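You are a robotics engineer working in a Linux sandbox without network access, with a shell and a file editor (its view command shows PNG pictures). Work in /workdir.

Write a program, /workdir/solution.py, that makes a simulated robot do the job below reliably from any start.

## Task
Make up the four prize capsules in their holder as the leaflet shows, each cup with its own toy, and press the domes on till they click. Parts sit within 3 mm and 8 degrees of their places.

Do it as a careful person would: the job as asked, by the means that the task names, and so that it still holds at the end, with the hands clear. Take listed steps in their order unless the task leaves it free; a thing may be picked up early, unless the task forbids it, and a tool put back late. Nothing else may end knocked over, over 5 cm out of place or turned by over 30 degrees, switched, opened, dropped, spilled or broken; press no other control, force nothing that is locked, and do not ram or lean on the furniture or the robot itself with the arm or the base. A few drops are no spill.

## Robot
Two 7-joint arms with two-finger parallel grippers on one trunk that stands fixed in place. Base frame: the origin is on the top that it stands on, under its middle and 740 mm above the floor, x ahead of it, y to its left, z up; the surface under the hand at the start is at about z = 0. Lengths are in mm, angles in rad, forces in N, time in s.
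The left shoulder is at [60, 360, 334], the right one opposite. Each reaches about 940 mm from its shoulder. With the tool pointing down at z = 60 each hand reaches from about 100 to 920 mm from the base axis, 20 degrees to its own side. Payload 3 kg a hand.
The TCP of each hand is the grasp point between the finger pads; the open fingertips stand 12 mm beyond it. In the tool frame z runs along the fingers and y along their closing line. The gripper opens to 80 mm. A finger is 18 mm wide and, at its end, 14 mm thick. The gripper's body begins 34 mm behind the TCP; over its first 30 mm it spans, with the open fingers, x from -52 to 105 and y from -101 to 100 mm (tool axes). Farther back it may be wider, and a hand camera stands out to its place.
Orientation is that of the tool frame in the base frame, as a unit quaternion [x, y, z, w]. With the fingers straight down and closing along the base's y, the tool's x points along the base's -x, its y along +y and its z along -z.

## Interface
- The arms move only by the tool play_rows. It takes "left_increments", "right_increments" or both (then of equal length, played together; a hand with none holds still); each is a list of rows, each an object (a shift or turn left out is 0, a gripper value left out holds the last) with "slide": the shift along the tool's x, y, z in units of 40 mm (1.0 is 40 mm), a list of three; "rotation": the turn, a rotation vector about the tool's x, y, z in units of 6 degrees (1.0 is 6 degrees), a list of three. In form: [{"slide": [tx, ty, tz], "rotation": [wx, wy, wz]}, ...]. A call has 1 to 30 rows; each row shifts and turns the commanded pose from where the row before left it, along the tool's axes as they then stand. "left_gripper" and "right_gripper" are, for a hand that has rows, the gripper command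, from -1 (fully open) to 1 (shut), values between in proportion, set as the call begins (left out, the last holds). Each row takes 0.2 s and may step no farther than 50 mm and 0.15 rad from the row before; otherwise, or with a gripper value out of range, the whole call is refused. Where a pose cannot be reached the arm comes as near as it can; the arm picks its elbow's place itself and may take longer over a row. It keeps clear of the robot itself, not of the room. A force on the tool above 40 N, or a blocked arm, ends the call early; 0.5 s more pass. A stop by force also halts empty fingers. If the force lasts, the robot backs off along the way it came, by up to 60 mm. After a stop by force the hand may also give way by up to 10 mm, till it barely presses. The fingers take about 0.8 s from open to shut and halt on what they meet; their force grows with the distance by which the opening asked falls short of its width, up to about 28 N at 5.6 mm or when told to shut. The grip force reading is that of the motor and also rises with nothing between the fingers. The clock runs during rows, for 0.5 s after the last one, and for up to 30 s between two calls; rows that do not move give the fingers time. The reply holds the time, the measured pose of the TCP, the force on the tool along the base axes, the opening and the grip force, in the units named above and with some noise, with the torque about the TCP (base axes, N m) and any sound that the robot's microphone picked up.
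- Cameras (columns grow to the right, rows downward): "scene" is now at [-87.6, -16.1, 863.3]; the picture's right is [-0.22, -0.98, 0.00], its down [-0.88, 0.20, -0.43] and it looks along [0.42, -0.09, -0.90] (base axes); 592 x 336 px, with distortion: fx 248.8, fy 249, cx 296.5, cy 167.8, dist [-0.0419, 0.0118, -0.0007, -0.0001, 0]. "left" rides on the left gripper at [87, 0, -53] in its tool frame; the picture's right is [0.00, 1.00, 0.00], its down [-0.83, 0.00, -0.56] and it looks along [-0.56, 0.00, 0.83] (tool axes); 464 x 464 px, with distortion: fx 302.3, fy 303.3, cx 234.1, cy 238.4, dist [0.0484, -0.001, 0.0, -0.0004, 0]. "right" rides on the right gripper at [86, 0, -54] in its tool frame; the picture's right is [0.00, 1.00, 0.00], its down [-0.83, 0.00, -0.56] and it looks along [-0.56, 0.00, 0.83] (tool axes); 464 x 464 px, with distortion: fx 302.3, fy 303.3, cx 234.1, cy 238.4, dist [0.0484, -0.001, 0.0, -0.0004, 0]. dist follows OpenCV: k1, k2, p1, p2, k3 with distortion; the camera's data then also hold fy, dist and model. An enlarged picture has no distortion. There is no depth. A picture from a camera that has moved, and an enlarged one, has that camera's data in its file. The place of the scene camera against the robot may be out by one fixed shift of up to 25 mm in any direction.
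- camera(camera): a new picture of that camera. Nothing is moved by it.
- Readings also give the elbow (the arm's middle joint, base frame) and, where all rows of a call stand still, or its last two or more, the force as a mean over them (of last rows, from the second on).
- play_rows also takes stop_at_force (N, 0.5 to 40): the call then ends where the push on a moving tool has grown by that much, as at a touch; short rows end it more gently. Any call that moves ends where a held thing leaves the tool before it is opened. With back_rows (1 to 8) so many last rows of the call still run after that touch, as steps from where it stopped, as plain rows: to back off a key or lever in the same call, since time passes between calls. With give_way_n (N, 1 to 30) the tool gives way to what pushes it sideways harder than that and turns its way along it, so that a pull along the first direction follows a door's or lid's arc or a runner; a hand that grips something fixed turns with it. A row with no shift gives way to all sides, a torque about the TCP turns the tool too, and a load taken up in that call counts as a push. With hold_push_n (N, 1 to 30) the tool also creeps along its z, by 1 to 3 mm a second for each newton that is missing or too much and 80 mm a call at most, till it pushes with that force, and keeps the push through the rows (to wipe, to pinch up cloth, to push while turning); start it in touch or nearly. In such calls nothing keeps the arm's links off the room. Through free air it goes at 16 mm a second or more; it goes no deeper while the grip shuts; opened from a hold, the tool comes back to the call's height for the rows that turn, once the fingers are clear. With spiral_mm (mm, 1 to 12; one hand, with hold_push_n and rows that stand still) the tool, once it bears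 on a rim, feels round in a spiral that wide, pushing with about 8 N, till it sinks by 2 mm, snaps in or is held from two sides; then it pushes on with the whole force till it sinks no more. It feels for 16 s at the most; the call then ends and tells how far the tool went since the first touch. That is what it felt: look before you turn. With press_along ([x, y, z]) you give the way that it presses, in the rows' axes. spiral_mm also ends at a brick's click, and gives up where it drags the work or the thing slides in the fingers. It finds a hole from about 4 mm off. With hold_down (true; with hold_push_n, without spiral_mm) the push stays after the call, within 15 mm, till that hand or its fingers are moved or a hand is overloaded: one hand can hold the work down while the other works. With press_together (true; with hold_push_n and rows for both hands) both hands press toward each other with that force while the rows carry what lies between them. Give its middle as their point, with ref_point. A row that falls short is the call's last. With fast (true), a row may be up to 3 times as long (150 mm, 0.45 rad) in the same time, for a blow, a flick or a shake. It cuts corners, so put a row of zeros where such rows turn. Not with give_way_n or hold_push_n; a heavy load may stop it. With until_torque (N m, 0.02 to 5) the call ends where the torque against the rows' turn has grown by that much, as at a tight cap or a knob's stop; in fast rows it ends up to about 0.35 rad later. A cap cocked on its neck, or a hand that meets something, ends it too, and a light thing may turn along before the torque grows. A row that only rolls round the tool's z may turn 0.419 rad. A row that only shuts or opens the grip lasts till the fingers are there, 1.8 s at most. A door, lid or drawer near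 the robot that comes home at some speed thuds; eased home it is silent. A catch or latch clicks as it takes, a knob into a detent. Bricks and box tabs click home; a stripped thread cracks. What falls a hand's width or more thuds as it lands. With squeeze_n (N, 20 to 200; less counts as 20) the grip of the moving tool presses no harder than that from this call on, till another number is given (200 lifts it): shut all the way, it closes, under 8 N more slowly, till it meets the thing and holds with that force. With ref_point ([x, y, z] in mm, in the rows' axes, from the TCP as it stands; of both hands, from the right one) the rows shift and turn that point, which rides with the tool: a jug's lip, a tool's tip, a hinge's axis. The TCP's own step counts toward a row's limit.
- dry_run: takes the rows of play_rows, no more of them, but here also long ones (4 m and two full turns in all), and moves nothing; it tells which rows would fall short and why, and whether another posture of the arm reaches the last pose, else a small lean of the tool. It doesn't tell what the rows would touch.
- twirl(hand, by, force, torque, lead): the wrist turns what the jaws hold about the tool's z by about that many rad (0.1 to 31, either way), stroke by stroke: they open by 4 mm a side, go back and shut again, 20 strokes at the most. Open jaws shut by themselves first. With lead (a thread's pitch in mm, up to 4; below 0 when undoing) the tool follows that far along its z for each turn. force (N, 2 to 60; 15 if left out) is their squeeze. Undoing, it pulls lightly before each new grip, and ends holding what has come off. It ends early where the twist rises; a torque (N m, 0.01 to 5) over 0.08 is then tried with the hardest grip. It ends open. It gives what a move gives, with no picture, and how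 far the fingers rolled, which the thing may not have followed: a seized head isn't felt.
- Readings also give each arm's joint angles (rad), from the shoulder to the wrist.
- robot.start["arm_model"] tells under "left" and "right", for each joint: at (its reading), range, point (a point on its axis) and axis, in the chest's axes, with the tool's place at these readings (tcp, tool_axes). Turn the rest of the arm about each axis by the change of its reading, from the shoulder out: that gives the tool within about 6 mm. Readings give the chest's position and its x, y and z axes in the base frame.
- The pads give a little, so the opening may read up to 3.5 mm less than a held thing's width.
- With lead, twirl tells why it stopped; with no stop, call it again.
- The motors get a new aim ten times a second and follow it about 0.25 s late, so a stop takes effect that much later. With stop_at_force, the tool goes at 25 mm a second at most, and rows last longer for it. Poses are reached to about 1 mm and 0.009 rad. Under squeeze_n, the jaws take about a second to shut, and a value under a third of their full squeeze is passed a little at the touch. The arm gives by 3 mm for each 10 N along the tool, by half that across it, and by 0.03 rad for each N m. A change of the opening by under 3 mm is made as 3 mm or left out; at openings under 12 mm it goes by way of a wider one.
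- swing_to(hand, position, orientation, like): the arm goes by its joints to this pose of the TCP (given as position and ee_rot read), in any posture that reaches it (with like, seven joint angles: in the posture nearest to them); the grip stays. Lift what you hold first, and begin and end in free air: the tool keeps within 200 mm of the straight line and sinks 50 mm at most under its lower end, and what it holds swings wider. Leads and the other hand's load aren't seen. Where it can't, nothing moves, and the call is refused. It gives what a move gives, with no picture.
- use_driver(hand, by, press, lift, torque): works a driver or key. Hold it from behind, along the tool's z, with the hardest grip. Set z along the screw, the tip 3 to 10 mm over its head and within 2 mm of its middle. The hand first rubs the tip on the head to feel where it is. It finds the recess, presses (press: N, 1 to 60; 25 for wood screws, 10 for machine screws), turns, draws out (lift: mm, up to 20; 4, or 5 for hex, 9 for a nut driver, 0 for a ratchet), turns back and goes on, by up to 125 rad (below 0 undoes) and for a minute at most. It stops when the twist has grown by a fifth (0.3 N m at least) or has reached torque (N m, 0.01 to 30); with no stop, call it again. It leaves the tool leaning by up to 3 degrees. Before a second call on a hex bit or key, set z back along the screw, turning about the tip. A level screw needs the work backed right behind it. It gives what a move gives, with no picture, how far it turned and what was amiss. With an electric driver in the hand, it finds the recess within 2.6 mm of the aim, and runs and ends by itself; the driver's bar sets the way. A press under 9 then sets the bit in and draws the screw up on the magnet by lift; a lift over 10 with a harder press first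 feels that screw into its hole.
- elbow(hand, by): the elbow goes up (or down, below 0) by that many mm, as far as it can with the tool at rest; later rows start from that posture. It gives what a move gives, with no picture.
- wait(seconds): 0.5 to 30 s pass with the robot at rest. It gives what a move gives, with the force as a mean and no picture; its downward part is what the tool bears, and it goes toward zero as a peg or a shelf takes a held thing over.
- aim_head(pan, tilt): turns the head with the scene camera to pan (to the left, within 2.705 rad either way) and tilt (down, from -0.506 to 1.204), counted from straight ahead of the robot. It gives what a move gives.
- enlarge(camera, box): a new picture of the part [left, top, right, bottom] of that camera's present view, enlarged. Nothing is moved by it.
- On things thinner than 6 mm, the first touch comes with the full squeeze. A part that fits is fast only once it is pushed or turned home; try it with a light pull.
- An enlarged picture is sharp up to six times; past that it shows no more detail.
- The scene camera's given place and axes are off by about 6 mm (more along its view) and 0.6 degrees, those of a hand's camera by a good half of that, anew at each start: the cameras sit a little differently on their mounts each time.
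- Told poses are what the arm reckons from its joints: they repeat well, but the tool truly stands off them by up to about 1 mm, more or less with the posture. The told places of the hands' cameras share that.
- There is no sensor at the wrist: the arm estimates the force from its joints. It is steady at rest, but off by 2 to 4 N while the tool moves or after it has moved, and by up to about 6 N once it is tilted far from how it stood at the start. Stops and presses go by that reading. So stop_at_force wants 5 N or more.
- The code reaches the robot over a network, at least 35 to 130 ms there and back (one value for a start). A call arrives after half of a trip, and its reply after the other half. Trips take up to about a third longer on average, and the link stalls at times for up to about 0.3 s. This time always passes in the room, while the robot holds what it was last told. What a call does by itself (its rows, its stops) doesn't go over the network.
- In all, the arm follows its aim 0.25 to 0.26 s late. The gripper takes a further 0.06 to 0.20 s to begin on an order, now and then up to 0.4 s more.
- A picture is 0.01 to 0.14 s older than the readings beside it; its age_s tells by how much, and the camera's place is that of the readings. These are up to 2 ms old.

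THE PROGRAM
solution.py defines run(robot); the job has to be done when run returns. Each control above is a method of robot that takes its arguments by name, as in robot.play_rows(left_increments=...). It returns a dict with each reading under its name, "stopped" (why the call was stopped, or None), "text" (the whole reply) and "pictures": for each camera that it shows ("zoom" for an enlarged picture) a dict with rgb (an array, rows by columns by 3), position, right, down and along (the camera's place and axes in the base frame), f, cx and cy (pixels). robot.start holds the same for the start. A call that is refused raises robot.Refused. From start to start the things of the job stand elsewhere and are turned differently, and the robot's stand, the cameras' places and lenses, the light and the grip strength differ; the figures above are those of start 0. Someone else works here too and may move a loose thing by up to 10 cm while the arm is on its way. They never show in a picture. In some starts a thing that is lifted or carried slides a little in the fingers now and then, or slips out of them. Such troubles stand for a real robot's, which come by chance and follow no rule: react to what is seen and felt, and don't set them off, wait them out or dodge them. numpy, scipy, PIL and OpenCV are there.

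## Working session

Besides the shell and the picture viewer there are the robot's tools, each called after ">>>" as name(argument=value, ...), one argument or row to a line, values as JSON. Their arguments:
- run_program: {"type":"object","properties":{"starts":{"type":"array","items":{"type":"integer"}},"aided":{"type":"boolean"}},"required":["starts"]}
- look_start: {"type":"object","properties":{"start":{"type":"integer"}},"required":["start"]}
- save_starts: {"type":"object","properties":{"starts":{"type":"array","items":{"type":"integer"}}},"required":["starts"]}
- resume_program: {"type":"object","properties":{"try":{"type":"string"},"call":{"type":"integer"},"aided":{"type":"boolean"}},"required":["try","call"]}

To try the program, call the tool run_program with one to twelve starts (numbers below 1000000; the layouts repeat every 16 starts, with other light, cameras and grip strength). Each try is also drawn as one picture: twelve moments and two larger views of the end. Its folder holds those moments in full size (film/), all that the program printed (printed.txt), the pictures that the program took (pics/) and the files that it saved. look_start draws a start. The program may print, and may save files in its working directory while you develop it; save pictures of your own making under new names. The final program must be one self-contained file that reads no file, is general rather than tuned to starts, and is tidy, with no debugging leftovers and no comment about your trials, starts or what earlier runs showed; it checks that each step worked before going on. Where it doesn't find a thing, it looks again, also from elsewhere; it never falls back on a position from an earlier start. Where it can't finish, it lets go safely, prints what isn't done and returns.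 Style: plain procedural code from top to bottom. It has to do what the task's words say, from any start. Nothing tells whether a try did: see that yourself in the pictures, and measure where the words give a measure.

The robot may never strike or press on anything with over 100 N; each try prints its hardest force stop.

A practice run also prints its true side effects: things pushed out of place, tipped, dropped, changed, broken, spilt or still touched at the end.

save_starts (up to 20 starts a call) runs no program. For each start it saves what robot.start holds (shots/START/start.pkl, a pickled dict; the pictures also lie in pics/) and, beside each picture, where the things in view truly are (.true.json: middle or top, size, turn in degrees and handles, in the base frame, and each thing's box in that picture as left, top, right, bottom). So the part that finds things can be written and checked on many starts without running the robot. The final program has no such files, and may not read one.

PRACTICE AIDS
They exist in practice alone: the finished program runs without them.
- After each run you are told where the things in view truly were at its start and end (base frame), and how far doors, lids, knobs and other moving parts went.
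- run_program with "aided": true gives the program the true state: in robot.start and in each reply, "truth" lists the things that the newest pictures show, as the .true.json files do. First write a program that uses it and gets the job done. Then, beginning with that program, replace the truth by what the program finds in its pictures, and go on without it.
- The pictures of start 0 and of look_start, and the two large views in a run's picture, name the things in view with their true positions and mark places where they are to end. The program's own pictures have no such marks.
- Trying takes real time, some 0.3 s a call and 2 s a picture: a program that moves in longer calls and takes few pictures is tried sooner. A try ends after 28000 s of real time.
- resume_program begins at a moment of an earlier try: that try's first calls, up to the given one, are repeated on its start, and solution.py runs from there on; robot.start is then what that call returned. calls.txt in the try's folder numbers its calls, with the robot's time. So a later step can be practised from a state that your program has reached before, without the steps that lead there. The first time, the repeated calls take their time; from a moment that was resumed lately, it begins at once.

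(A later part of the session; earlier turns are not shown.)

```bash
cd /workdir && cat src/55_measure.py src/60_survey.py
```

```text
# ---------------------------------------------------------------- measuring things

def band_outline(view, kind, foot, lean=(0, 0), squash=0.0):
    """The edges of a band in a picture: their pixels, and the directions in which it gets brighter.

    A grip narrows the band's radius across the camera's line of sight by `squash`.
    """
    radius, height, half_width, half_height, sides = BANDS[kind]
    axes = camera_pose(view)[1]
    tipped = (Rotation.from_rotvec([*lean, 0]) * Rotation.from_euler("z", bearing(axes[:, 0]) + np.pi / 2)).as_matrix()
    circle = heading(np.linspace(0, 2 * np.pi, 72, endpoint=False)).T
    outward = circle @ tipped[:, :2].T
    points = foot + (circle * [radius, radius - squash]) @ tipped[:, :2].T + height * tipped[:, 2]
    middle, wider, higher = project(view, points + np.array([0 * outward, outward, 0 * outward + tipped[:, 2]]))
    normal = (np.roll(middle, 1, 0) - np.roll(middle, -1, 0)) @ [[0, 1], [-1, 0]]
    normal *= (np.sign(((wider - middle) * normal).sum(1)) / np.linalg.norm(normal, axis=1))[:, None]
    half = (half_width * np.abs(((wider - middle) * normal).sum(1))
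            + half_height * np.abs(((higher - middle) * normal).sum(1)))[:, None]
    return np.vstack([middle + side * half * normal for side in sides]), np.vstack([-side * normal for side in sides])


def brightness(view):
    if "brightness" not in view:
        view["brightness"] = cv2.GaussianBlur(40 * np.log(view["rgb"] @ np.float32([0.45, 0.4, 0.15]) + 25), (0, 0), 0.9)
    return view["brightness"]


def edges_near(view, pixels, normals, window):
    """How far along each normal the nearest clear rise in brightness lies; NaN where there is none."""
    steps = np.arange(-window - 1, window + 1.01, 0.25)
    line = pixels[:, None] + steps[:, None] * normals[:, None]
    rise = 4 * np.gradient(ndimage.map_coordinates(brightness(view), [line[..., 1], line[..., 0]], order=1,
                                                   cval=np.nan), axis=1)
    rise = np.nan_to_num(rise) * np.isfinite(rise).all(1)[:, None]
    best = (np.sqrt(np.maximum(rise, 0)) * (1 - 0.4 * (steps / (window + 1)) ** 2)).argmax(1)
    top = rise[np.arange(len(rise)), best]
    weight = np.maximum(rise - 0.6 * top[:, None], 0) * (np.abs(steps - steps[best][:, None]) <= 1.5)
    return np.where((top > 0.5) & (np.abs(steps[best]) <= window), weight @ steps / (weight.sum(1) + 1e-9), np.nan)


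def fit_outlines(outlines, start, leeway, windows):
    """Fit the numbers that `outlines` turns into (view, pixels, normals) to the pictures' edges.

    Gives them, and the share of the outlines' points that lie on an edge.
    """
    numbers, leeway = np.array(start, float), np.array(leeway, float)
    for window in windows:
        drawn = outlines(numbers)
        pixels, normals = (np.vstack([outline[k] for outline in drawn]) for k in (1, 2))
        offsets = np.concatenate([edges_near(*outline, window) for outline in drawn])
        seen = np.isfinite(offsets)
        slopes = np.array([((np.vstack([outline[1] for outline in outlines(numbers + nudge / 20)]) - pixels) * normals).sum(1)
                           for nudge in np.diag(leeway)]).T[seen] * 20
        misses, drift = offsets[seen], (numbers - start) / leeway
        for _ in range(8):
            weighted = slopes.T / (1 + (misses / max(0.5, window / 4)) ** 2)
            step = np.linalg.solve(weighted @ slopes + np.eye(len(numbers)), weighted @ offsets[seen] - drift)
            misses = offsets[seen] - slopes @ step
        numbers = numbers + step * leeway
    inside = ((pixels > 3) & (pixels < drawn[0][0]["size"] - 4)).all(1)
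    return numbers, (np.abs(misses) < 1).sum() / max(inside.sum(), len(inside) / 3)


def band_votes(view, kind, foot, reach):
    """Where, within `reach` of `foot` and at its height, the picture shows such a band best."""
    radius, height, half_width, half_height, sides = BANDS[kind]
    step, size = 0.5, int((radius + 5) / 0.5)
    grid = level_grid(foot, [reach + size * step] * 2, step, foot[2] + height)
    slopes = np.nan_to_num(np.gradient(cv2.GaussianBlur(sample(view, grid, brightness(view)), (0, 0), 0.8)))
    slopes /= np.maximum(np.hypot(*slopes), 1.5)
    offsets = np.mgrid[-size:size + 1, -size:size + 1] * step
    distance = np.hypot(*offsets) + 1e-9
    weight = sum(-side * np.exp(-((distance - radius - side * (half_width + half_height / 2)) / 0.5) ** 2) for side in sides)
    votes = sum(cv2.matchTemplate(slope.astype(np.float32), (weight * offset / distance).astype(np.float32), cv2.TM_CCORR)
                for slope, offset in zip(slopes, offsets)) / np.abs(weight).sum()
    return votes.max(), at(grid[size:, size:][peak(votes)], foot[2])


def measure_band(view, kind, foot, reach, drops=(0,), free=(0, 0), squash=0.0):
    """A band's foot, its lean, and the share of it that shows there.

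    It is sought within `reach` of `foot`, and so far below it as `drops` say. `free` gives the
    leeway of its height and of its lean, and `squash` by how much a grip has narrowed its radius.
    """
    start = max((band_votes(view, kind, foot - drop * UP, reach) for drop in drops), key=lambda vote: vote[0])[1]
    numbers, share = fit_outlines(lambda trial: [(view, *band_outline(view, kind, trial[:3], trial[3:], squash))],
                                  [*start, 0, 0], np.array([3, 3, free[0], free[1], free[1]]) + 1e-5, (6, 4, 2.5, 2))
    return numbers[:3], numbers[3:], share


def dark_spots(view, middle):
    """The pixels of the small black spots near a point, and how faint each is against what lies round it."""
    scale = view["f"] / np.linalg.norm(middle - camera_pose(view)[0])
    value = cv2.GaussianBlur(view["rgb"].max(2), (0, 0), 0.15 * scale)
    size = 2 * int(2.4 * scale) + 1
    around = cv2.morphologyEx(value, cv2.MORPH_CLOSE, cv2.getStructuringElement(cv2.MORPH_ELLIPSE, (size, size)))
    depth = np.maximum(0.62 - value / (around + 1), 0) * (around > 60)
    labels, count = ndimage.label(depth > 0)
    indices = np.arange(1, count + 1)
    areas = ndimage.sum(depth > 0, labels, indices) / scale ** 2
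    kept = indices[(areas > 0.7) & (areas < 11) & (ndimage.maximum(depth, labels, indices) > 0.1)] if count else []
    spots = np.array(ndimage.center_of_mass(np.minimum(depth, 0.1), labels, kept)).reshape(-1, 2)
    circle = heading(np.arange(16) * np.pi / 8)[:, None]
    inner, outer = (ndimage.map_coordinates(value, spots.T[..., None] + radius * scale * circle, order=1, mode="nearest")
                    for radius in (0.5, 2.1))
    return spots[:, ::-1], np.maximum(0, inner.mean(1) / (np.sort(outer)[:, 3] + 1) - 0.4) / 0.45


def find_face(view, toy, foot, reach):
    """A toy's foot, within `reach` of `foot`, and the way it faces; None if its eyes don't show."""
    half, height, ahead = EYES[toy]
    pixels, faint = dark_spots(view, foot + height * UP)
    spots, best = unproject(view, pixels, foot[2] + height)[:, :2], (1.0, None)
    for pair in map(list, permutations(range(len(spots)), 2)):
        right_eye, left_eye = spots[pair]
        face = bearing(left_eye - right_eye) - np.pi / 2
        middle = (left_eye + right_eye) / 2 - ahead * heading(face)
        doubt = np.linalg.norm([(apart(left_eye, right_eye) / 2 / half - 1) / 0.15, apart(middle, foot) / reach,
                                faint[pair].max()])
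        if doubt < best[0]:
            best = (doubt, (at(middle, foot[2]), wrap(face)))
    return best[1]


def fit_camera(camera, views, holder, leeway):
    """Correct a camera's mount from its views of the empty seats. Gives the holder and the fit's share."""
    def rims(trial):
        world[camera + " fix"] = trial[:6]
        return np.array([project(view, at(seat, BANDS["seat"][1])) for view in views for seat in seats_of(trial[6:])])

    def outlines(trial):
        world[camera + " fix"] = trial[:6]
        return [(view, *band_outline(view, "seat", at(seat, 0))) for view in views for seat in seats_of(trial[6:])]

    start = np.append(world.get(camera + " fix", np.zeros(6)), holder)
    votes = [(view, *band_votes(view, "seat", at(seat, 0), 12)) for view in views for seat in seats_of(holder)]
    pixels = np.array([project(view, foot + BANDS["seat"][1] * UP) for view, _, foot in votes])
    clear = np.array([vote for _, vote, _ in votes]) > 0.25
    trace("votes", np.round([vote for _, vote, _ in votes], 2))
    start = least_squares(lambda trial: np.append((rims(trial) - pixels)[clear], (trial - start) / leeway),
                          start, x_scale=leeway, loss="soft_l1").x
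    numbers, share = fit_outlines(outlines, start, leeway, (4, 3, 2, 1.5))
    world[camera + " fix"] = numbers[:6]
    return numbers[6:], share


# ---------------------------------------------------------------- getting to know the table

def posts_around(spot):
    """The holder's plate, and all loose parts and seats but those at `spot`, as upright cylinders."""
    posts = [(*place, *SIZES[kind_of(name)][:2]) for name, place in world["loose"]]
    posts += [(*seat, 32 if top < 40 else 27, top) for seat, top in zip(seats_of(world["holder"]), world["tops"])]
    plate = [(*(world["holder"][:2] + along * heading(world["holder"][2] + np.pi / 2)), 38, FLOOR + 2)
             for along in range(-160, 161, 40)]
    return [post for post in posts if apart(post, spot) > 20] + plate


def pillars():
    """The arms' stands and the mast, as upright cylinders."""
    return [(*shoulder(hand)[:2], 103, 400) for hand in HANDS] + [(0, 0, 40, 900)]


def skyline():
    """What a travelling hand has to pass over."""
    if "holder" not in world:
        return [(0, 0, 1e4, 280)]
    return [(0, 0, 1e4, 36)] + [(*seat, 36, top) for seat, top in zip(seats_of(world["holder"]), world["tops"])]


def clear_the_view():
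    """Lift both hands and park them at their own sides."""
    for hand in sorted(HANDS, key=lambda hand: position(hand)[2]):
        park(hand, -0.38 * np.sign(shoulder(hand)[1]))


def head_views():
    """The whole table from the head, and its six parts enlarged."""
    return [look("scene")] + [look("scene", np.array([x, y, 0]), 560) for x in (450, 150) for y in (480, -480, 0)]


def note_parts(found):
    """Keep the loose parts that were seen clearly."""
    for score, name, place in found:
        if score > 0.55 and (name == "dome" or name not in world["placed"]):
            world["loose"] = [(known, spot) for known, spot in world["loose"]
                              if apart(spot, place) > 22 and (known != name or name == "dome")] + [(name, place)]


def forget(spot):
    world["loose"] = [(name, place) for name, place in world["loose"] if apart(place, spot) > 22]


def survey():
    """Find the holder and read the leaflet. Gives the head camera's views."""
    for pan, tilt in ((0, 1.1), (0.3, 1.0), (-0.3, 1.0), (0, 1.2)):
        call("aim_head", pan=pan, tilt=tilt)
        now["head view"] = view_of(call("camera", camera="scene")["pictures"]["scene"], "scene")
        views = head_views()
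        holder = find_holder(views, (340, 0), (180, 540))
        leaflet = holder is not None and find_leaflet(views, holder)
        plan = leaflet and read_leaflet(leaflet)
        if plan:
            world.update(holder=holder, leaflet=leaflet, cups=plan[0], toys=plan[1])
            return views
    raise Stuck("the holder and its leaflet can't be made out")


def calibrate(hand):
    """Correct the hand's camera by views of the empty holder from three sides. Gives the holder."""
    holder = world["holder"]
    ways = ways_to(hand, holder[:2], 100, 220, holder[2] + np.radians([0, -70, 70]), 80, [])
    families = [[way for way in ways if np.allclose(way["posture"][:6], first["posture"][:6])] for first in ways]
    for family in sorted(families, key=lambda family: sum(way["cost"] - 20 for way in family))[:6]:
        way = min(family, key=lambda way: abs(way["yaw"] - holder[2]))
        found = find_holder([look(hand)], holder[:2], (90, 220)) if take_way(way) else None
        if found is None or not move(hand, at(found, 100)):
            continue
        views = []
        for way in sorted(family, key=lambda way: way["yaw"]):
            if swing(hand, rolled_to(hand, [joints(hand)], way["yaw"])[0], at(found, 100), pointing_down(way["yaw"])):
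                views.append(look(hand))
        found, share = fit_camera(hand, views, found, np.array([4, 4, 7, 0.006, 0.006, 0.006, 10, 10, 0.05]))
        trace("calibrated", hand, len(views), found, share, world[hand + " fix"] * [1, 1, 1, 57, 57, 57])
        if len(views) > 1 and share > 0.6:
            return found
        del world[hand + " fix"]
    raise Stuck(f"the {hand} hand's camera can't make out the holder")


def settle_cameras(views):
    """Calibrate the hands' cameras, and bring the head camera's views in line with theirs."""
    for hand in sorted(HANDS, key=lambda hand: -apart(shoulder(hand), world["holder"])):
        holder = calibrate(hand)
        world["scene fix"] = np.zeros(6)
        shift = holder - find_holder(views, holder[:2], (90, 220))
        world["scene fix"][:3] = at(shift, 0) @ views[0]["told"][1]
        fit_camera("scene", views[1:], holder, np.array([20, 20, 20, 1e-4, 1e-4, 1e-4, 0.01, 0.01, 0.02]))
        trace("scene fix", camera_pose(views[0])[0] - views[0]["told"][0])
        world.update(holder=holder, leaflet=find_leaflet(views, holder) or world["leaflet"])


def search_by_hand(enough):
    """Look down on one part of the table after another, behind the shoulders first, till `enough` is found."""
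    spots = [shoulder(hand)[:2] + [ahead, aside * np.sign(shoulder(hand)[1])]
             for ahead, aside in ((170, 200), (170, -190), (370, 90), (-20, 270), (370, -230)) for hand in HANDS[::-1]]
    for spot in spots:
        if enough():
            return
        ways = [way for hand in HANDS for way in ways_to(hand, spot, 240, 240, TURNS[::2], 80, [])]
        for way in sorted(ways, key=lambda way: way["cost"] + 0.5 * abs(wrap(way["yaw"] - bearing(spot))))[:3]:
            if take_way(way):
                found = find_parts([look(way["hand"])], spot, (240, 240))
                trace("searched", spot, found)
                note_parts(found)
                break


def look_over_table():
    """Bring the list of loose parts up to date with the head camera."""
    clear_the_view()
    note_parts(find_parts(head_views(), (310, 0), (320, 760)))


def whereabouts(name):
    """Where loose parts of that name lie. If none is known, all cameras look for one."""
    def known():
        return [place for loose, place in world["loose"] if loose == name]

    if not known():
        look_over_table()
        search_by_hand(known)
    if not known():
        raise Stuck("it can't be found")
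    return known()
```

```bash
cd /workdir && cat src/70_handle.py src/80_job.py src/dev_trace.py
```

```text
# ---------------------------------------------------------------- handling a part
# A part is a dict: its name, its seat's number, the place of its foot, for a toy the way it faces,
# and the yaws at which a grip has failed.

def seat_foot(part):
    return at(seats_of(world["holder"])[part["seat"]], SIZES[kind_of(part["name"])][2])


def hover_height(part):
    """The TCP's height from which a hand looks at the part and comes down on it."""
    return part["foot"][2] + SIZES[kind_of(part["name"])][3] + 46


def grip_point(part, yaw, lean):
    """Where the TCP is in the grip. A leaning hand keeps its fingertips at the part's axis and off the table."""
    return part["foot"] + at(-10 * lean * heading(yaw), max(SIZES[kind_of(part["name"])][3], 13.5 + 8 * lean))


def carry_plans(part, tried):
    """Plans, best first: a way to the part, not near a yaw in `tried`, and the ways on to its seat.

    A toy's two yaws differ by the turn that it needs, and best show its face to the camera.
    """
    _, _, level, grip, width = SIZES[kind_of(part["name"])]
    foot, seat, front = part["foot"], seat_foot(part), world["holder"][2]
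    onward = front if part["face"] is None else part["face"] + np.pi
    plans = []
    for hand in HANDS:
        picks = ways_to(hand, foot[:2], foot[2] + grip, hover_height(part), onward + TURNS, width + 20,
                        posts_around(foot))
        drops = ways_to(hand, seat[:2], level + grip, max(*world["tops"], 36) + grip + 10, front + TURNS, width + 10,
                        posts_around(seat))
        for pick in picks:
            aside = abs(wrap(pick["yaw"] - onward))
            fitting = [drop for drop in drops if part["face"] is None
                       or abs(wrap(pick["yaw"] - onward - drop["yaw"] + front)) < 0.01]
            if fitting and all(abs(wrap(pick["yaw"] - yaw)) > 1.5 for yaw in tried):
                changes = np.abs([drop["posture"] - pick["posture"] for drop in fitting])
                costs = (np.array([drop["cost"] + 0.3 * abs(wrap(drop["yaw"] - front)) for drop in fitting])
                         + 0.25 * changes.max(1) + 0.4 * changes[:, 4])
                cost = (pick["cost"] + costs.min() + 0.25 * np.abs(pick["posture"] - joints(hand)).max()
                        + 0.5 * (position(other(hand))[2] < 300)
                        + (part["face"] is not None) * (0.8 * min(aside, 1) + 2.5 * (aside > 0.9))
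                        + 3 * sum(abs(wrap(pick["yaw"] - yaw)) < 0.5 for yaw in part["failed"]))
                plans.append((cost, pick, [fitting[index] for index in costs.argsort()]))
    return [plan[1:] for plan in sorted(plans, key=lambda plan: plan[0])]


def any_ways(part):
    """Ways to the part with any yaw, or with the hand leaning away from the robot's nearest pillar; best first."""
    foot, gap, posts = part["foot"], SIZES[kind_of(part["name"])][4] + 20, posts_around(part["foot"])
    facing = bearing(min(pillars(), key=lambda pillar: apart(pillar, foot) - pillar[2])[:2] - foot[:2])
    ways = []
    for yaws, lean in [(TURNS, 0)] + [([facing + aside], lean) for aside in (0, -0.35, 0.35) for lean in LEANS]:
        point = grip_point(part, yaws[0], lean)
        for hand in HANDS:
            ways += ways_to(hand, point[:2], point[2], hover_height(part), np.array(yaws), gap, posts, lean)
    return sorted(ways, key=lambda way: way["cost"] + 4 * way["lean"])


def measure(hand, part, reach, level=False):
    """Look closely within `reach` of the part's place. Tells whether it was measured there.

    With `level`, a cup's or dome's height is measured too.
    """
    kind, foot = kind_of(part["name"]), part["foot"]
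    if kind in TOYS:
        view = look(hand, foot + EYES[kind][1] * UP, 36 + 2 * reach)
        found = find_face(view, kind, foot, reach)
        if found:
            part["foot"], part["face"] = found
        trace_part("face", part, found is not None)
        return found is not None
    view = look(hand, foot + BANDS[kind][1] * UP, 62 + 2 * reach)
    found, _, share = measure_band(view, kind, foot, reach, free=(2 * level, 0))
    clear = share > (0.5 if level else 0.3)
    if clear:
        part["foot"] = found
    trace_part("band", part, share)
    return clear


def sight(hand, part):
    """From above, find the part on the table anew. Tells whether it is about there."""
    name, view = part["name"], look(hand)
    if name == "dome":
        spot, _, score = measure_band(view, name, at(part["foot"], 0), 35)
    else:
        score, _, spot = next(found for found in find_parts([view], part["foot"], (150, 150)) if found[1] == name)
        spot = toy_middle(view, spot) if name in TOYS else spot
    trace("sight", name, score, spot[:2] - part["foot"][:2])
    forget(part["foot"])
    if score < 0.5:
        return False
    if apart(spot, part["foot"]) > 10:
        part["face"] = None
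    if part["face"] is None:
        part["foot"] = at(spot, 0)
    note_parts([(1, name, part["foot"][:2])])
    return True


def come_over(part):
    """Bring a hand over the part, ready to grip it. Gives the plan, or None if it has to be found anew."""
    tried = []
    for _ in range(8):
        plans = carry_plans(part, tried if part["face"] is None else [])
        pick, drops = next((plan for plan in plans[:24:3] if take_way(plan[0])), (None, None))
        if not pick:
            return bring_out(part)
        hand, planned = pick["hand"], part["face"]
        if part["foot"][2] < 6 and not sight(hand, part):
            return None
        if apart(part["foot"], pick["target"]) > 25:
            tried = []
            continue
        measured = measure(hand, part, 9)
        if part["name"] not in TOYS:
            return (pick, drops) if measured else forget(part["foot"])
        if planned is not None and part["face"] is not None and abs(wrap(part["face"] - planned)) < 0.2:
            return dict(pick, yaw=pick["yaw"] + wrap(part["face"] - planned)), drops
        tried.append(pick["yaw"])
    return None


def holds(hand, part):
    return abs(now[hand + "_finger_gap"] - SIZES[kind_of(part["name"])][4]) < 4.5


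def in_hand(hand, part):
    """The part's foot in the tool's frame, and how its face is turned against the hand."""
    turn = None if part["face"] is None else wrap(part["face"] - yaw_of(hand))
    return orientation(hand).inv().apply(part["foot"] - position(hand)), turn


def follow(hand, part, hold):
    """Set the part's place from the hand that holds it."""
    part["foot"] = position(hand) + orientation(hand).apply(hold[0])
    part["face"] = None if hold[1] is None else wrap(yaw_of(hand) + hold[1])


def rise(hand, height):
    for _ in range(3):
        if move(hand, at(now[hand]["aim"][0], height), pace=12):
            return


def let_go(hand, part):
    """Open the fingers, at first only a little, so that they don't kick the part, and lift them clear."""
    set_fingers(hand, now[hand + "_finger_gap"] + (1.6 if part["name"] in TOYS else 2.5))
    set_fingers(hand, SIZES[kind_of(part["name"])][4] + 12)
    now[hand]["load"] = 0.0
    rise(hand, hover_height(part))


def take_up(part, way):
    """Grip the part and lift it. Gives its hold in the hand, or None."""
    hand, yaw, lean = way["hand"], way["yaw"], way["lean"]
    level, top, point = part["foot"][2], hover_height(part), grip_point(part, yaw, lean)
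    set_fingers(hand, SIZES[kind_of(part["name"])][4] + 20)
    if move(hand, at(point, top), turn=pointing_down(yaw, lean)):
        move(hand, point, pace=12, stop_at_force=10)
    there = np.linalg.norm(position(hand) - point) < 3
    there = there and (lean or measure(hand, part, 5, level=True) or part["name"] in TOYS)
    if there and apart(grip_point(part, yaw, lean), position(hand)) < 3:
        set_fingers(hand, 0, squeeze_n=20)
        trace("gripped", now[hand + "_finger_gap"], position(hand) - point)
        if holds(hand, part):
            forget(part["foot"])
            offset, turn = in_hand(hand, part)
            now[hand]["load"] = point[2] - level
            rise(hand, top)
            return offset * [1, 0, 1], turn
    trace("NOTE grip failed", part["name"], there, now[hand + "_finger_gap"], position(hand) - point)
    part["foot"][2] = level
    part["failed"].append(yaw)
    let_go(hand, part)
    return None


def free_spots(hand, part):
    """Spots on the table for the held part where a hand has room on all its sides, the nearest first."""
    spots, posts = level_grid((300, 0), (180, 500), 20, 0.0).reshape(-1, 3), posts_around(part["foot"])
    tool = np.tile(orientation(hand).as_matrix(), (len(spots), 1, 1))
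    held = hand_balls(spots + position(hand) - part["foot"], tool, 70)
    near, far = (np.column_stack([spots + height * UP, np.full(len(spots), radius)])[:, None]
                 for height, radius in ((10, 48), (80, 120)))
    room = np.minimum.reduce([post_clearance(held, posts + pillars()) - 10, post_clearance(near, posts),
                              post_clearance(far, pillars()), leaflet_clearance(far)])
    return sorted(spots[room > 0], key=lambda spot: apart(spot, part["foot"]))


def put_aside(hand, part, hold):
    """Set the held part on a free spot of the table."""
    follow(hand, part, hold)
    above = position(hand) - part["foot"]
    rise(hand, max(position(hand)[2], above[2] + max(*world["tops"], 36) + 15 + 60 * abs(orientation(hand).apply([1, 0, 0])[2])))
    for spot in free_spots(hand, part)[:12:3]:
        if holds(hand, part) and move(hand, at(spot + above, position(hand)[2])):
            move(hand, spot + above + 8 * UP, pace=12, stop_at_force=10)
            move(hand, spot + above, pace=5, stop_at_force=8)
            note_parts([(1, part["name"], spot[:2])])
            break
    part["foot"][2] = 0
    let_go(hand, part)


def bring_out(part):
    """Move a part that an upright hand can't take, or can't see from its front, to a free spot."""
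    way = next((way for way in any_ways(part)[:30:3] if take_way(way)), None)
    if not way:
        forget(part["foot"])
        raise Stuck("no arm can get to it")
    trace("BRING OUT", part, way["hand"], way["lean"], way["own"])
    if sight(way["hand"], part) and apart(grip_point(part, way["yaw"], way["lean"]), way["target"]) < 12:
        measure(way["hand"], part, 9)
        hold = take_up(part, way)
        if hold:
            put_aside(way["hand"], part, hold)


def line_up(hand, hold, goal, yaw, within):
    """Bring the held part's foot to `goal`. The arm follows no tiny step, so it comes at it anew in short hops."""
    target = goal - pointing_down(yaw).apply(hold[0])
    move(hand, target, turn=pointing_down(yaw), pace=8, stop_at_force=10)
    for hop in range(14):
        miss = at(goal - position(hand) - orientation(hand).apply(hold[0]), 0)
        trace("line up", miss[:2], position(hand)[2] - target[2])
        if np.linalg.norm(miss) < within * (1 + hop / 14) or now["stopped"]:
            break
        move(hand, target + at(2 * heading(2.4 * hop), 4), target, pace=5)
    return not now["stopped"]


def carry(hand, part, drops):
    """Bring the held part over its seat. Tells whether it got there in the hand."""
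    return any(holds(hand, part) and take_way(drop) for drop in drops[:15:3]) and holds(hand, part)


def measure_held(hand, part, hold):
    """The part's hold as the hand's camera shows it now."""
    kind = kind_of(part["name"])
    follow(hand, part, hold)
    before = dict(part)
    if kind in TOYS:
        measure(hand, part, 5)
        trace("held", orientation(hand).inv().apply(part["foot"] - before["foot"]), before["face"] and np.degrees(wrap(part["face"] - before["face"])))
    else:
        view = look(hand, part["foot"] + BANDS[kind][1] * UP, 70)
        squash = 0.73 if kind == "cup" else max(0, 51 - now[hand + "_finger_gap"]) / 2
        found, lean, share = measure_band(view, kind, part["foot"], 4, free=(3, 0.1), squash=squash)
        trace("held (3, 0.1)", squash, orientation(hand).inv().apply(found - part["foot"]), lean * 57, share)
        if share > 0.45 if kind == "dome" else share > 0.75 and np.linalg.norm(found - part["foot"]) > 1.8:
            part["foot"] = found
    trace_part("over", part, 0)
    return in_hand(hand, part)


def set_down(hand, part, hold):
    """From over its seat, put the held part in its place and let go.

    A dome is let go just over the cup's rim: pushed on in the grip, it would jolt the cup and shift the toy.
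    """
    kind, goal, yaw = kind_of(part["name"]), seat_foot(part), yaw_of(hand)
    if kind == "dome":
        line_up(hand, hold, at(goal, RIM + 16), yaw, 5)
    follow(hand, part, hold)
    view = look(hand, (at(goal, 25) + part["foot"] + 15 * UP) / 2, 110)
    below, level = ("seat", 0) if kind == "cup" else ("cup", FLOOR)
    under, _, share = measure_band(view, below, at(goal, level), 4, free=(3 * (kind == "dome"), 0))
    trace("under", under - at(goal, level), share)
    under = under if share > 0.3 else at(goal, level)
    hold = measure_held(hand, part, hold)
    if hold[1] is not None:
        yaw = world["holder"][2] + np.pi - hold[1]
    ready = 25.0 if kind == "cup" else RIM + 4
    if line_up(hand, hold, at(under, ready), yaw, 0.35 if kind == "dome" else 0.6):
        depth = {"cup": ready - FLOOR - 0.3, "dome": ready - under[2] - SIZES["cup"][1] - 1.3}.get(
            kind, now[hand]["aim"][0][2] - RIM - TIP - 1.5)
        sink(hand, depth, pace=5, stop_at_force=8)
    follow(hand, part, hold)
    trace("down", part["foot"] - under, now["stopped"], now[hand + "_finger_gap"])
    part["foot"][2] = goal[2]
    world["tops"][part["seat"]] = goal[2] + SIZES[kind][1]
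    let_go(hand, part)


def dome_on_seat(hand, part):
    """Measure a dome on its cup. Gives how far it leans, or None if it isn't there."""
    foot = at(part["foot"], SIZES["dome"][2] + 1.5)
    found, lean, share = measure_band(look(hand, foot, 76), "dome", foot, 7, free=(3, 0.1))
    trace("dome on seat", found - seat_foot(part), lean * 57, share)
    if share < 0.3:
        return None
    part["foot"] = found
    return np.linalg.norm(lean)


def press_home(hand, part):
    """Press a dome that lies level on its cup with shut fingers, a little harder each time. Tells whether it went home."""
    move(hand, part["foot"] + 53 * UP, pace=12)
    lean = dome_on_seat(hand, part)
    if lean is None or lean > 0.03 or part["foot"][2] > RIM - 1.4:
        trace("NOTE cocked")
        return False
    loose, clicks = part["foot"], now["clicks"]
    set_fingers(hand, 0)
    going = move(hand, loose + (SIZES["dome"][1] + TIP + 3) * UP, pace=5, stop_at_force=10)
    unloaded = now[hand + "_wrist_force"][2]
    for _ in range(10):
        if not going or now["clicks"] > clicks or now[hand + "_wrist_force"][2] - unloaded > 31:
            break
        going = sink(hand, 1.5)
        trace("press", position(hand) - loose, np.subtract(now[hand + "_wrist_force"], [0, 0, unloaded]), now["clicks"] - clicks)
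    sink(hand, now[hand]["aim"][0][2] - loose[2] - 53, pace=4)
    set_fingers(hand, 70)
    seen = dome_on_seat(hand, part) is not None
    rise(hand, hover_height(part))
    trace("capsule", now["clicks"] > clicks, part["foot"] - loose)
    trace_seat(part["seat"])
    return now["clicks"] > clicks or (seen and part["foot"][2] < loose[2] - 0.9)


def set_right(hand, part, middle):
    """Turn a toy by turning its cup, or else push it to `middle` between half-shut fingers."""
    askew, yaw = wrap(world["holder"][2] + np.pi - part["face"]), yaw_of(hand)
    if abs(askew) > TOLERANCE[1]:
        turn, low, gap = np.clip(askew, -0.7, 0.7), FLOOR + SIZES["cup"][3], SIZES["cup"][4]
    else:
        yaw += wrap(2 * (bearing(middle - part["foot"]) + np.pi / 2 - yaw)) / 2
        turn, low, gap = 0, RIM + TIP + 1.3, NUDGE_GAPS[part["name"]]
    trace("SET RIGHT", part["name"], np.degrees(askew), middle - part["foot"], np.degrees(yaw))
    set_fingers(hand, gap + 22)
    if (move(hand, at(middle, position(hand)[2]), turn=pointing_down(yaw))
            and move(hand, at(middle, low + 10), pace=12, stop_at_force=10) and move(hand, at(middle, low), pace=5, stop_at_force=8)):
        set_fingers(hand, gap + 4)
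        set_fingers(hand, 0 if turn else gap)
        trace("nudged", now[hand + "_finger_gap"], position(hand) - middle, now[hand + "_grasp_force"])
        if turn and move(hand, now[hand]["aim"][0], turn=pointing_down(yaw + turn)):
            part["face"] = wrap(part["face"] + turn)
        set_fingers(hand, now[hand + "_finger_gap"] + 3)
        set_fingers(hand, gap + 12)
    rise(hand, hover_height(part))


# ---------------------------------------------------------------- the job

def middle_of_seat(hand, part):
    """The middle of the part's seat as the hand's camera shows it."""
    goal = seat_foot(part)
    ring, _, share = measure_band(look(hand, at(goal, 25), 75), "seat", at(goal, 0), 3)
    trace("ring", ring - goal, share)
    return at(ring, goal[2]) if share > 0.25 else goal


def sits_right(part, middle):
    askew = abs(wrap(part["face"] - world["holder"][2] - np.pi)) if part["name"] in TOYS else 0
    trace("sits", part["name"], part["foot"] - middle, np.degrees(askew))
    return apart(part["foot"], middle) < TOLERANCE[0] and askew < TOLERANCE[1]


def put_in(name, seat):
    """Fetch a part and put it in its place, over again till it sits right."""
    part, failed = None, []
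    for _ in range(10):
        if part is None:
            spot = min(whereabouts(name), key=lambda place: apart(place, seats_of(world["holder"])[seat]))
            part = {"name": name, "seat": seat, "foot": at(spot, 0), "face": None, "failed": failed}
        trace("=====", name, seat, part["foot"])
        plan = come_over(part)
        if not plan:
            part = None
            continue
        hand = plan[0]["hand"]
        if name != "dome" and apart(part["foot"], seat_foot(part)) < 12:
            middle = middle_of_seat(hand, part)
            if sits_right(part, middle):
                return
            if name in TOYS:
                set_right(hand, part, middle)
                continue
        hold = take_up(part, plan[0])
        if not hold:
            look_over_table()
        elif carry(hand, part, plan[1]):
            set_down(hand, part, hold)
            if press_home(hand, part) if name == "dome" else measure(hand, part, 6) and sits_right(part, middle_of_seat(hand, part)):
                return
        else:
            follow(hand, part, hold)
            trace_part("LOST", part, (now["stopped"], now[hand + "_finger_gap"]))
            failed.append(plan[0]["yaw"])
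            put_aside(hand, part, hold)
            look(hand)
            trace_part("LOST", part, 0)
            part = None
    raise Stuck("it doesn't get into its place")


def make_up_capsules():
    """All cups, then all toys, then all domes. A part that is stuck is tried again after the others."""
    wanted, reasons = [[cup, toy, "dome"] for cup, toy in zip(world["cups"], world["toys"])], {}
    for count in (3, 3, 2, 2, 1, 1, 3, 2, 1):
        for seat, names in enumerate(wanted):
            if len(names) == count:
                try:
                    put_in(names[0], seat)
                    world["placed"].append(names.pop(0))
                except Stuck as reason:
                    trace("NOTE stuck", names[0], reason)
                    reasons[seat] = reason
    for seat, names in enumerate(wanted):
        if names:
            print(f"Not done: capsule {seat + 1} from the left lacks its {', '.join(names)}. The {names[0]}: {reasons[seat]}.")


def run(robot):
    now.update(robot.start, robot=robot, clicks=0)
    world.update(loose=[], placed=[], tops=[BANDS["seat"][1]] * 4)
    read_arm_models(robot.start)
    for hand in HANDS:
        take_aim_from_readings(hand)
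        note_mount(hand, robot.start["pictures"][hand])
        rise(hand, 390)
    try:
        clear_the_view()
        views = survey()
        settle_cameras(views)
        note_parts(find_parts(views, (310, 0), (320, 760)))
        search_by_hand(lambda: len(world["loose"]) >= 12)
        trace("loose", world["loose"])
        make_up_capsules()
    except Stuck as reason:
        print(f"Nothing is done: {reason}.")
    clear_the_view()


np.set_printoptions(precision=2, suppress=True, linewidth=200, legacy="1.25")
LOG = open("trace.txt", "w")


def trace(*a):
    print(f"[{now.get('t', 0):.0f}]", *[round(float(x), 2) if isinstance(x, (float, np.floating)) else x for x in a], file=LOG, flush=True)


def true_of(name, foot):
    words = name.split()
    things = [t for t in now.get("truth", []) if all(w in t["name"] for w in words)]
    return min(things, key=lambda t: apart(t["centre"], foot), default=None)


def trace_part(tag, part, extra):
    t = true_of(part["name"], part["foot"])
    more = ""
    if t:
        more = f"| err {part['foot'] - at(t['centre'], t['foot_top_z'][0])} tilt {t['tilt']}"
        if part["face"] is not None:
            more += f" yaw err {np.degrees(wrap(part['face'] - np.radians(t['yaw'] - 90))):.1f}"
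    trace(tag, part["name"], part["foot"], part["face"] and round(np.degrees(part["face"]), 1), extra, more)


def trace_seat(seat):
    spot = seats_of(world["holder"])[seat]
    trace("TRUE", [(t["name"].split()[-1], np.array(t["centre"]) - at(spot, 0), t["yaw"], t["tilt"]) for t in now.get("truth", []) if apart(t["centre"], spot) < 25])


import copy
import pickle
import sys
LOOKS = open("looks.pkl", "wb")
plain_look = look


def look(camera, point=None, width=None):
    view = plain_look(camera, point, width)
    frame = sys._getframe(1)
    pickle.dump({"camera": camera, "told": view["told"], "point": point, "width": width, "by": frame.f_code.co_name, "from": frame.f_back.f_code.co_name,
                 "part": copy.deepcopy(frame.f_locals.get("part")), "world": copy.deepcopy(world),
                 "now": {k: strip(v) for k, v in now.items() if k not in ("robot", "arm_model", "text", "pictures")}}, LOOKS)
    LOOKS.flush()
    return view


def strip(v):
    return {k: strip(x) for k, x in v.items() if k != "rgb"} if isinstance(v, dict) else v


def restore(robot, run):
    import glob
    with open(glob.glob(f"/workdir/runs/{run}*/looks.pkl")[0], "rb") as h:
        while True:
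            l = pickle.load(h)
            if l["now"]["t"] >= robot.start["t"] - 0.25: break
    world.update(l["world"]); now.update(l["now"])
    if "left" not in now:
        s = pickle.load(open("/workdir/shots/0/start.pkl", "rb")); now.update(s); read_arm_models(s)
        for hand in HANDS: note_mount(hand, s["pictures"][hand])
    now.update(robot.start, robot=robot)
    for hand in HANDS: now[hand].setdefault("aim", (position(hand), orientation(hand)))
    trace("restored", l["now"]["t"], robot.start["t"], l["by"], l["part"])
    return l["part"]
```

```bash
cd /workdir; ls; cat sm.py; cat t_hid.py; cat dv.py; cat mk.sh tr.sh
```

```text
__pycache__
ba.py
build.sh
dev_calls.py
devlib.py
dv.py
e10.py
e11.py
e12.py
e13.py
e14.py
e15.py
e16.py
e17.py
e18.py
e19.py
e2.py
e20.py
e21.py
e3.py
e4.py
e5.py
e6.py
e7.py
e8.py
e9.py
ed.py
fix2_left.npy
fix2_right.npy
fix_left.npy
fix_right.npy
mk.sh
mont.py
pics
prof.py
prof2.py
prof3.py
runs
shots
sm.py
solution.py
src
start0
t_a.py
t_band.py
t_cal.py
t_col.py
t_eye.py
t_face.py
t_find.py
t_hard.py
t_held.py
t_hid.py
t_kin.py
t_kin2.py
t_lean.py
t_map.py
t_mos.py
t_probe.py
t_probe2.py
t_r2.py
t_reach.py
t_ref.py
t_route.py
t_sw.py
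t_thru.py
tab.py
tmp.png
tmp_tail.py
tr.sh
vis.py
import sys,glob,re
import numpy as np
for r in sorted(sum([glob.glob(f'runs/{a}*') for a in sys.argv[1:]],[])):
    print('##',r, open(r+'/printed.txt').read()[-150:].strip())
    last=None; out=[]; errs=[]
    for l in open(r+'/trace.txt'):
        l=l.rstrip(); w=l.split('] ',1)[1] if '] ' in l else l
        nums=lambda s:[float(x) for x in re.findall(r'-?\d+\.?\d*(?:e-?\d+)?',s)]
        if w.startswith('====='):
            k=w.split('[')[0]
            pass
            last=k
        elif re.match(r'STOPPED|refused|LOST|SET RIGHT|route None|NOTE',w): out.append(re.sub(r'stopped in row|; the commanded.*|the force on the tool changed by as much as was asked| it found no way.*','',l)[:130]+'  <'+(last or '')[6:]+'>')
        elif w.startswith('BRING'): out.append(l.split(' ')[0]+' BRING '+(last or '')[6:]+w[w.rindex('}')+1:])
        elif w.startswith('held ['):
            n=nums(w)
            if max(map(abs,n[:3]))>1.2 or (len(n)>3 and abs(n[3])>4): out.append(l[:150]+'  <'+last[6:]+'>')
        elif w.startswith('held (3, 0.1)'):
            n=nums(w)[3:]
            if max(map(abs,n[:3]))>1.5 or max(map(abs,n[3:5]))>1.5 or n[-1]<0.5: out.append(l[:150]+'  <'+last[6:]+'>')
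        elif w.startswith('TRUE'):
            t=re.findall(r"\('(\w+)', array\(\[(.*?)\]\), (.*?), (.*?)\)",w)
            errs.append(' '.join('%s %.1f'%(a[:3],np.hypot(*nums(b)[:2]))+('/%d'%(float(c)+90) if a not in('cup','dome') else '')+(' z%d'%nums(b)[2] if a=='dome' and nums(b)[2]!=50 else '')+(' tilt'+d if d!='0' else '') for a,b,c,d in t))
        elif w.startswith('loose'):
            n=w.count('array')
            if n!=12: out.append(l[:12]+' %d'%n)
        elif w.startswith('capsule False'): out.append(l[:30])
        elif w.startswith('calibrated') and nums(w)[4]<0.8: out.append(l[:150])
    print('\n'.join(o[:170] for o in (out if len(out)<16 else out[:14]+['... %d more'%(len(out)-14)]))); print(' | '.join(errs), l.split(' ')[0])
from dv import *
for s in (4,5,8,3):
    seen={}
    for l in looks(f'runs/038_start{s}'):
        for t in l['now'].get('truth',[]):
            if 'leaflet' not in t['name'] and apart(t['centre'],(60,-360))<200: seen.setdefault((t['name'],tuple(t['centre'])),[]).append((round(l['now']['t']),l['by'][:6],l['file'].split('/')[-1][:3]))
    print(s)
    for k,v in seen.items(): print('  ',k,round(apart(k[1],(60,-360))),v[:3])
import json,glob,pickle,sys,time,re
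exec(''.join(open(f).read() for f in sorted(glob.glob('/workdir/src/[0-8]*.py'))))
np.set_printoptions(precision=2,suppress=True,linewidth=170)
def trace(*a): print(*a)
def load_pic(f):
    p=json.load(open(f[:-4]+'.json')); p['rgb']=cv2.imread(f)[...,::-1].copy(); return p
def save(name,ims,cols=None,sc=1):
    cols=cols or len(ims); h=max(i.shape[0] for i in ims); w=max(i.shape[1] for i in ims)
    W=np.zeros((h*((len(ims)+cols-1)//cols),w*cols,3),np.uint8)
    for k,i in enumerate(ims):
        if i.ndim==2: i=np.dstack([i]*3)
        W[(k//cols)*h:(k//cols)*h+i.shape[0],(k%cols)*w:(k%cols)*w+i.shape[1]]=np.clip(i,0,255)
    if sc!=1: W=cv2.resize(W,None,fx=sc,fy=sc,interpolation=cv2.INTER_AREA if sc<1 else cv2.INTER_CUBIC)
    cv2.imwrite(name,W[...,::-1])
def truth0(i): return json.load(open(f'/workdir/shots/{i%16}/pics/000_scene.true.json'))['things']
def looks(run):
    """All looks of a run, with their views."""
    fs=sorted(glob.glob(f'{run}/pics/*_zoom.png'),key=lambda f:int(f.split('/')[-1].split('_')[0])); out=[]
    with open(f'{run}/looks.pkl','rb') as h:
        for f in fs:
            try: l=pickle.load(h)
            except EOFError: break
            l['file']=f; l['run']=run; out.append(l)
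    return out
def enter(l):
    world.clear(); world.update(l['world']); now.update(l['now'])
    if 'left' not in now: read_arm_models(pickle.load(open('/workdir/shots/0/start.pkl','rb')))
    v=view_of(load_pic(l['file']),l['camera']); v['told']=l.get('told',v['told']); return v
def true_of(name, foot):
    things = [t for t in now.get("truth", []) if all(w in t["name"] for w in name.split())]
    return min(things, key=lambda t: apart(t["centre"], foot), default=None)
#!/bin/bash
cat src/[0-8]*.py src/dev_trace.py "$@" > solution.py; python3 -m py_compile solution.py
#!/bin/bash
# tr.sh RUN FROM-PATTERN [TO-PATTERN]
grep -v -E "\] (swing|route|searched|votes|holder|leaflet width)" runs/$1*/trace.txt | sed -n "/$2/,${3:+/}${3:-\$}${3:+/}p" | cut -c1-${W:-200}
```

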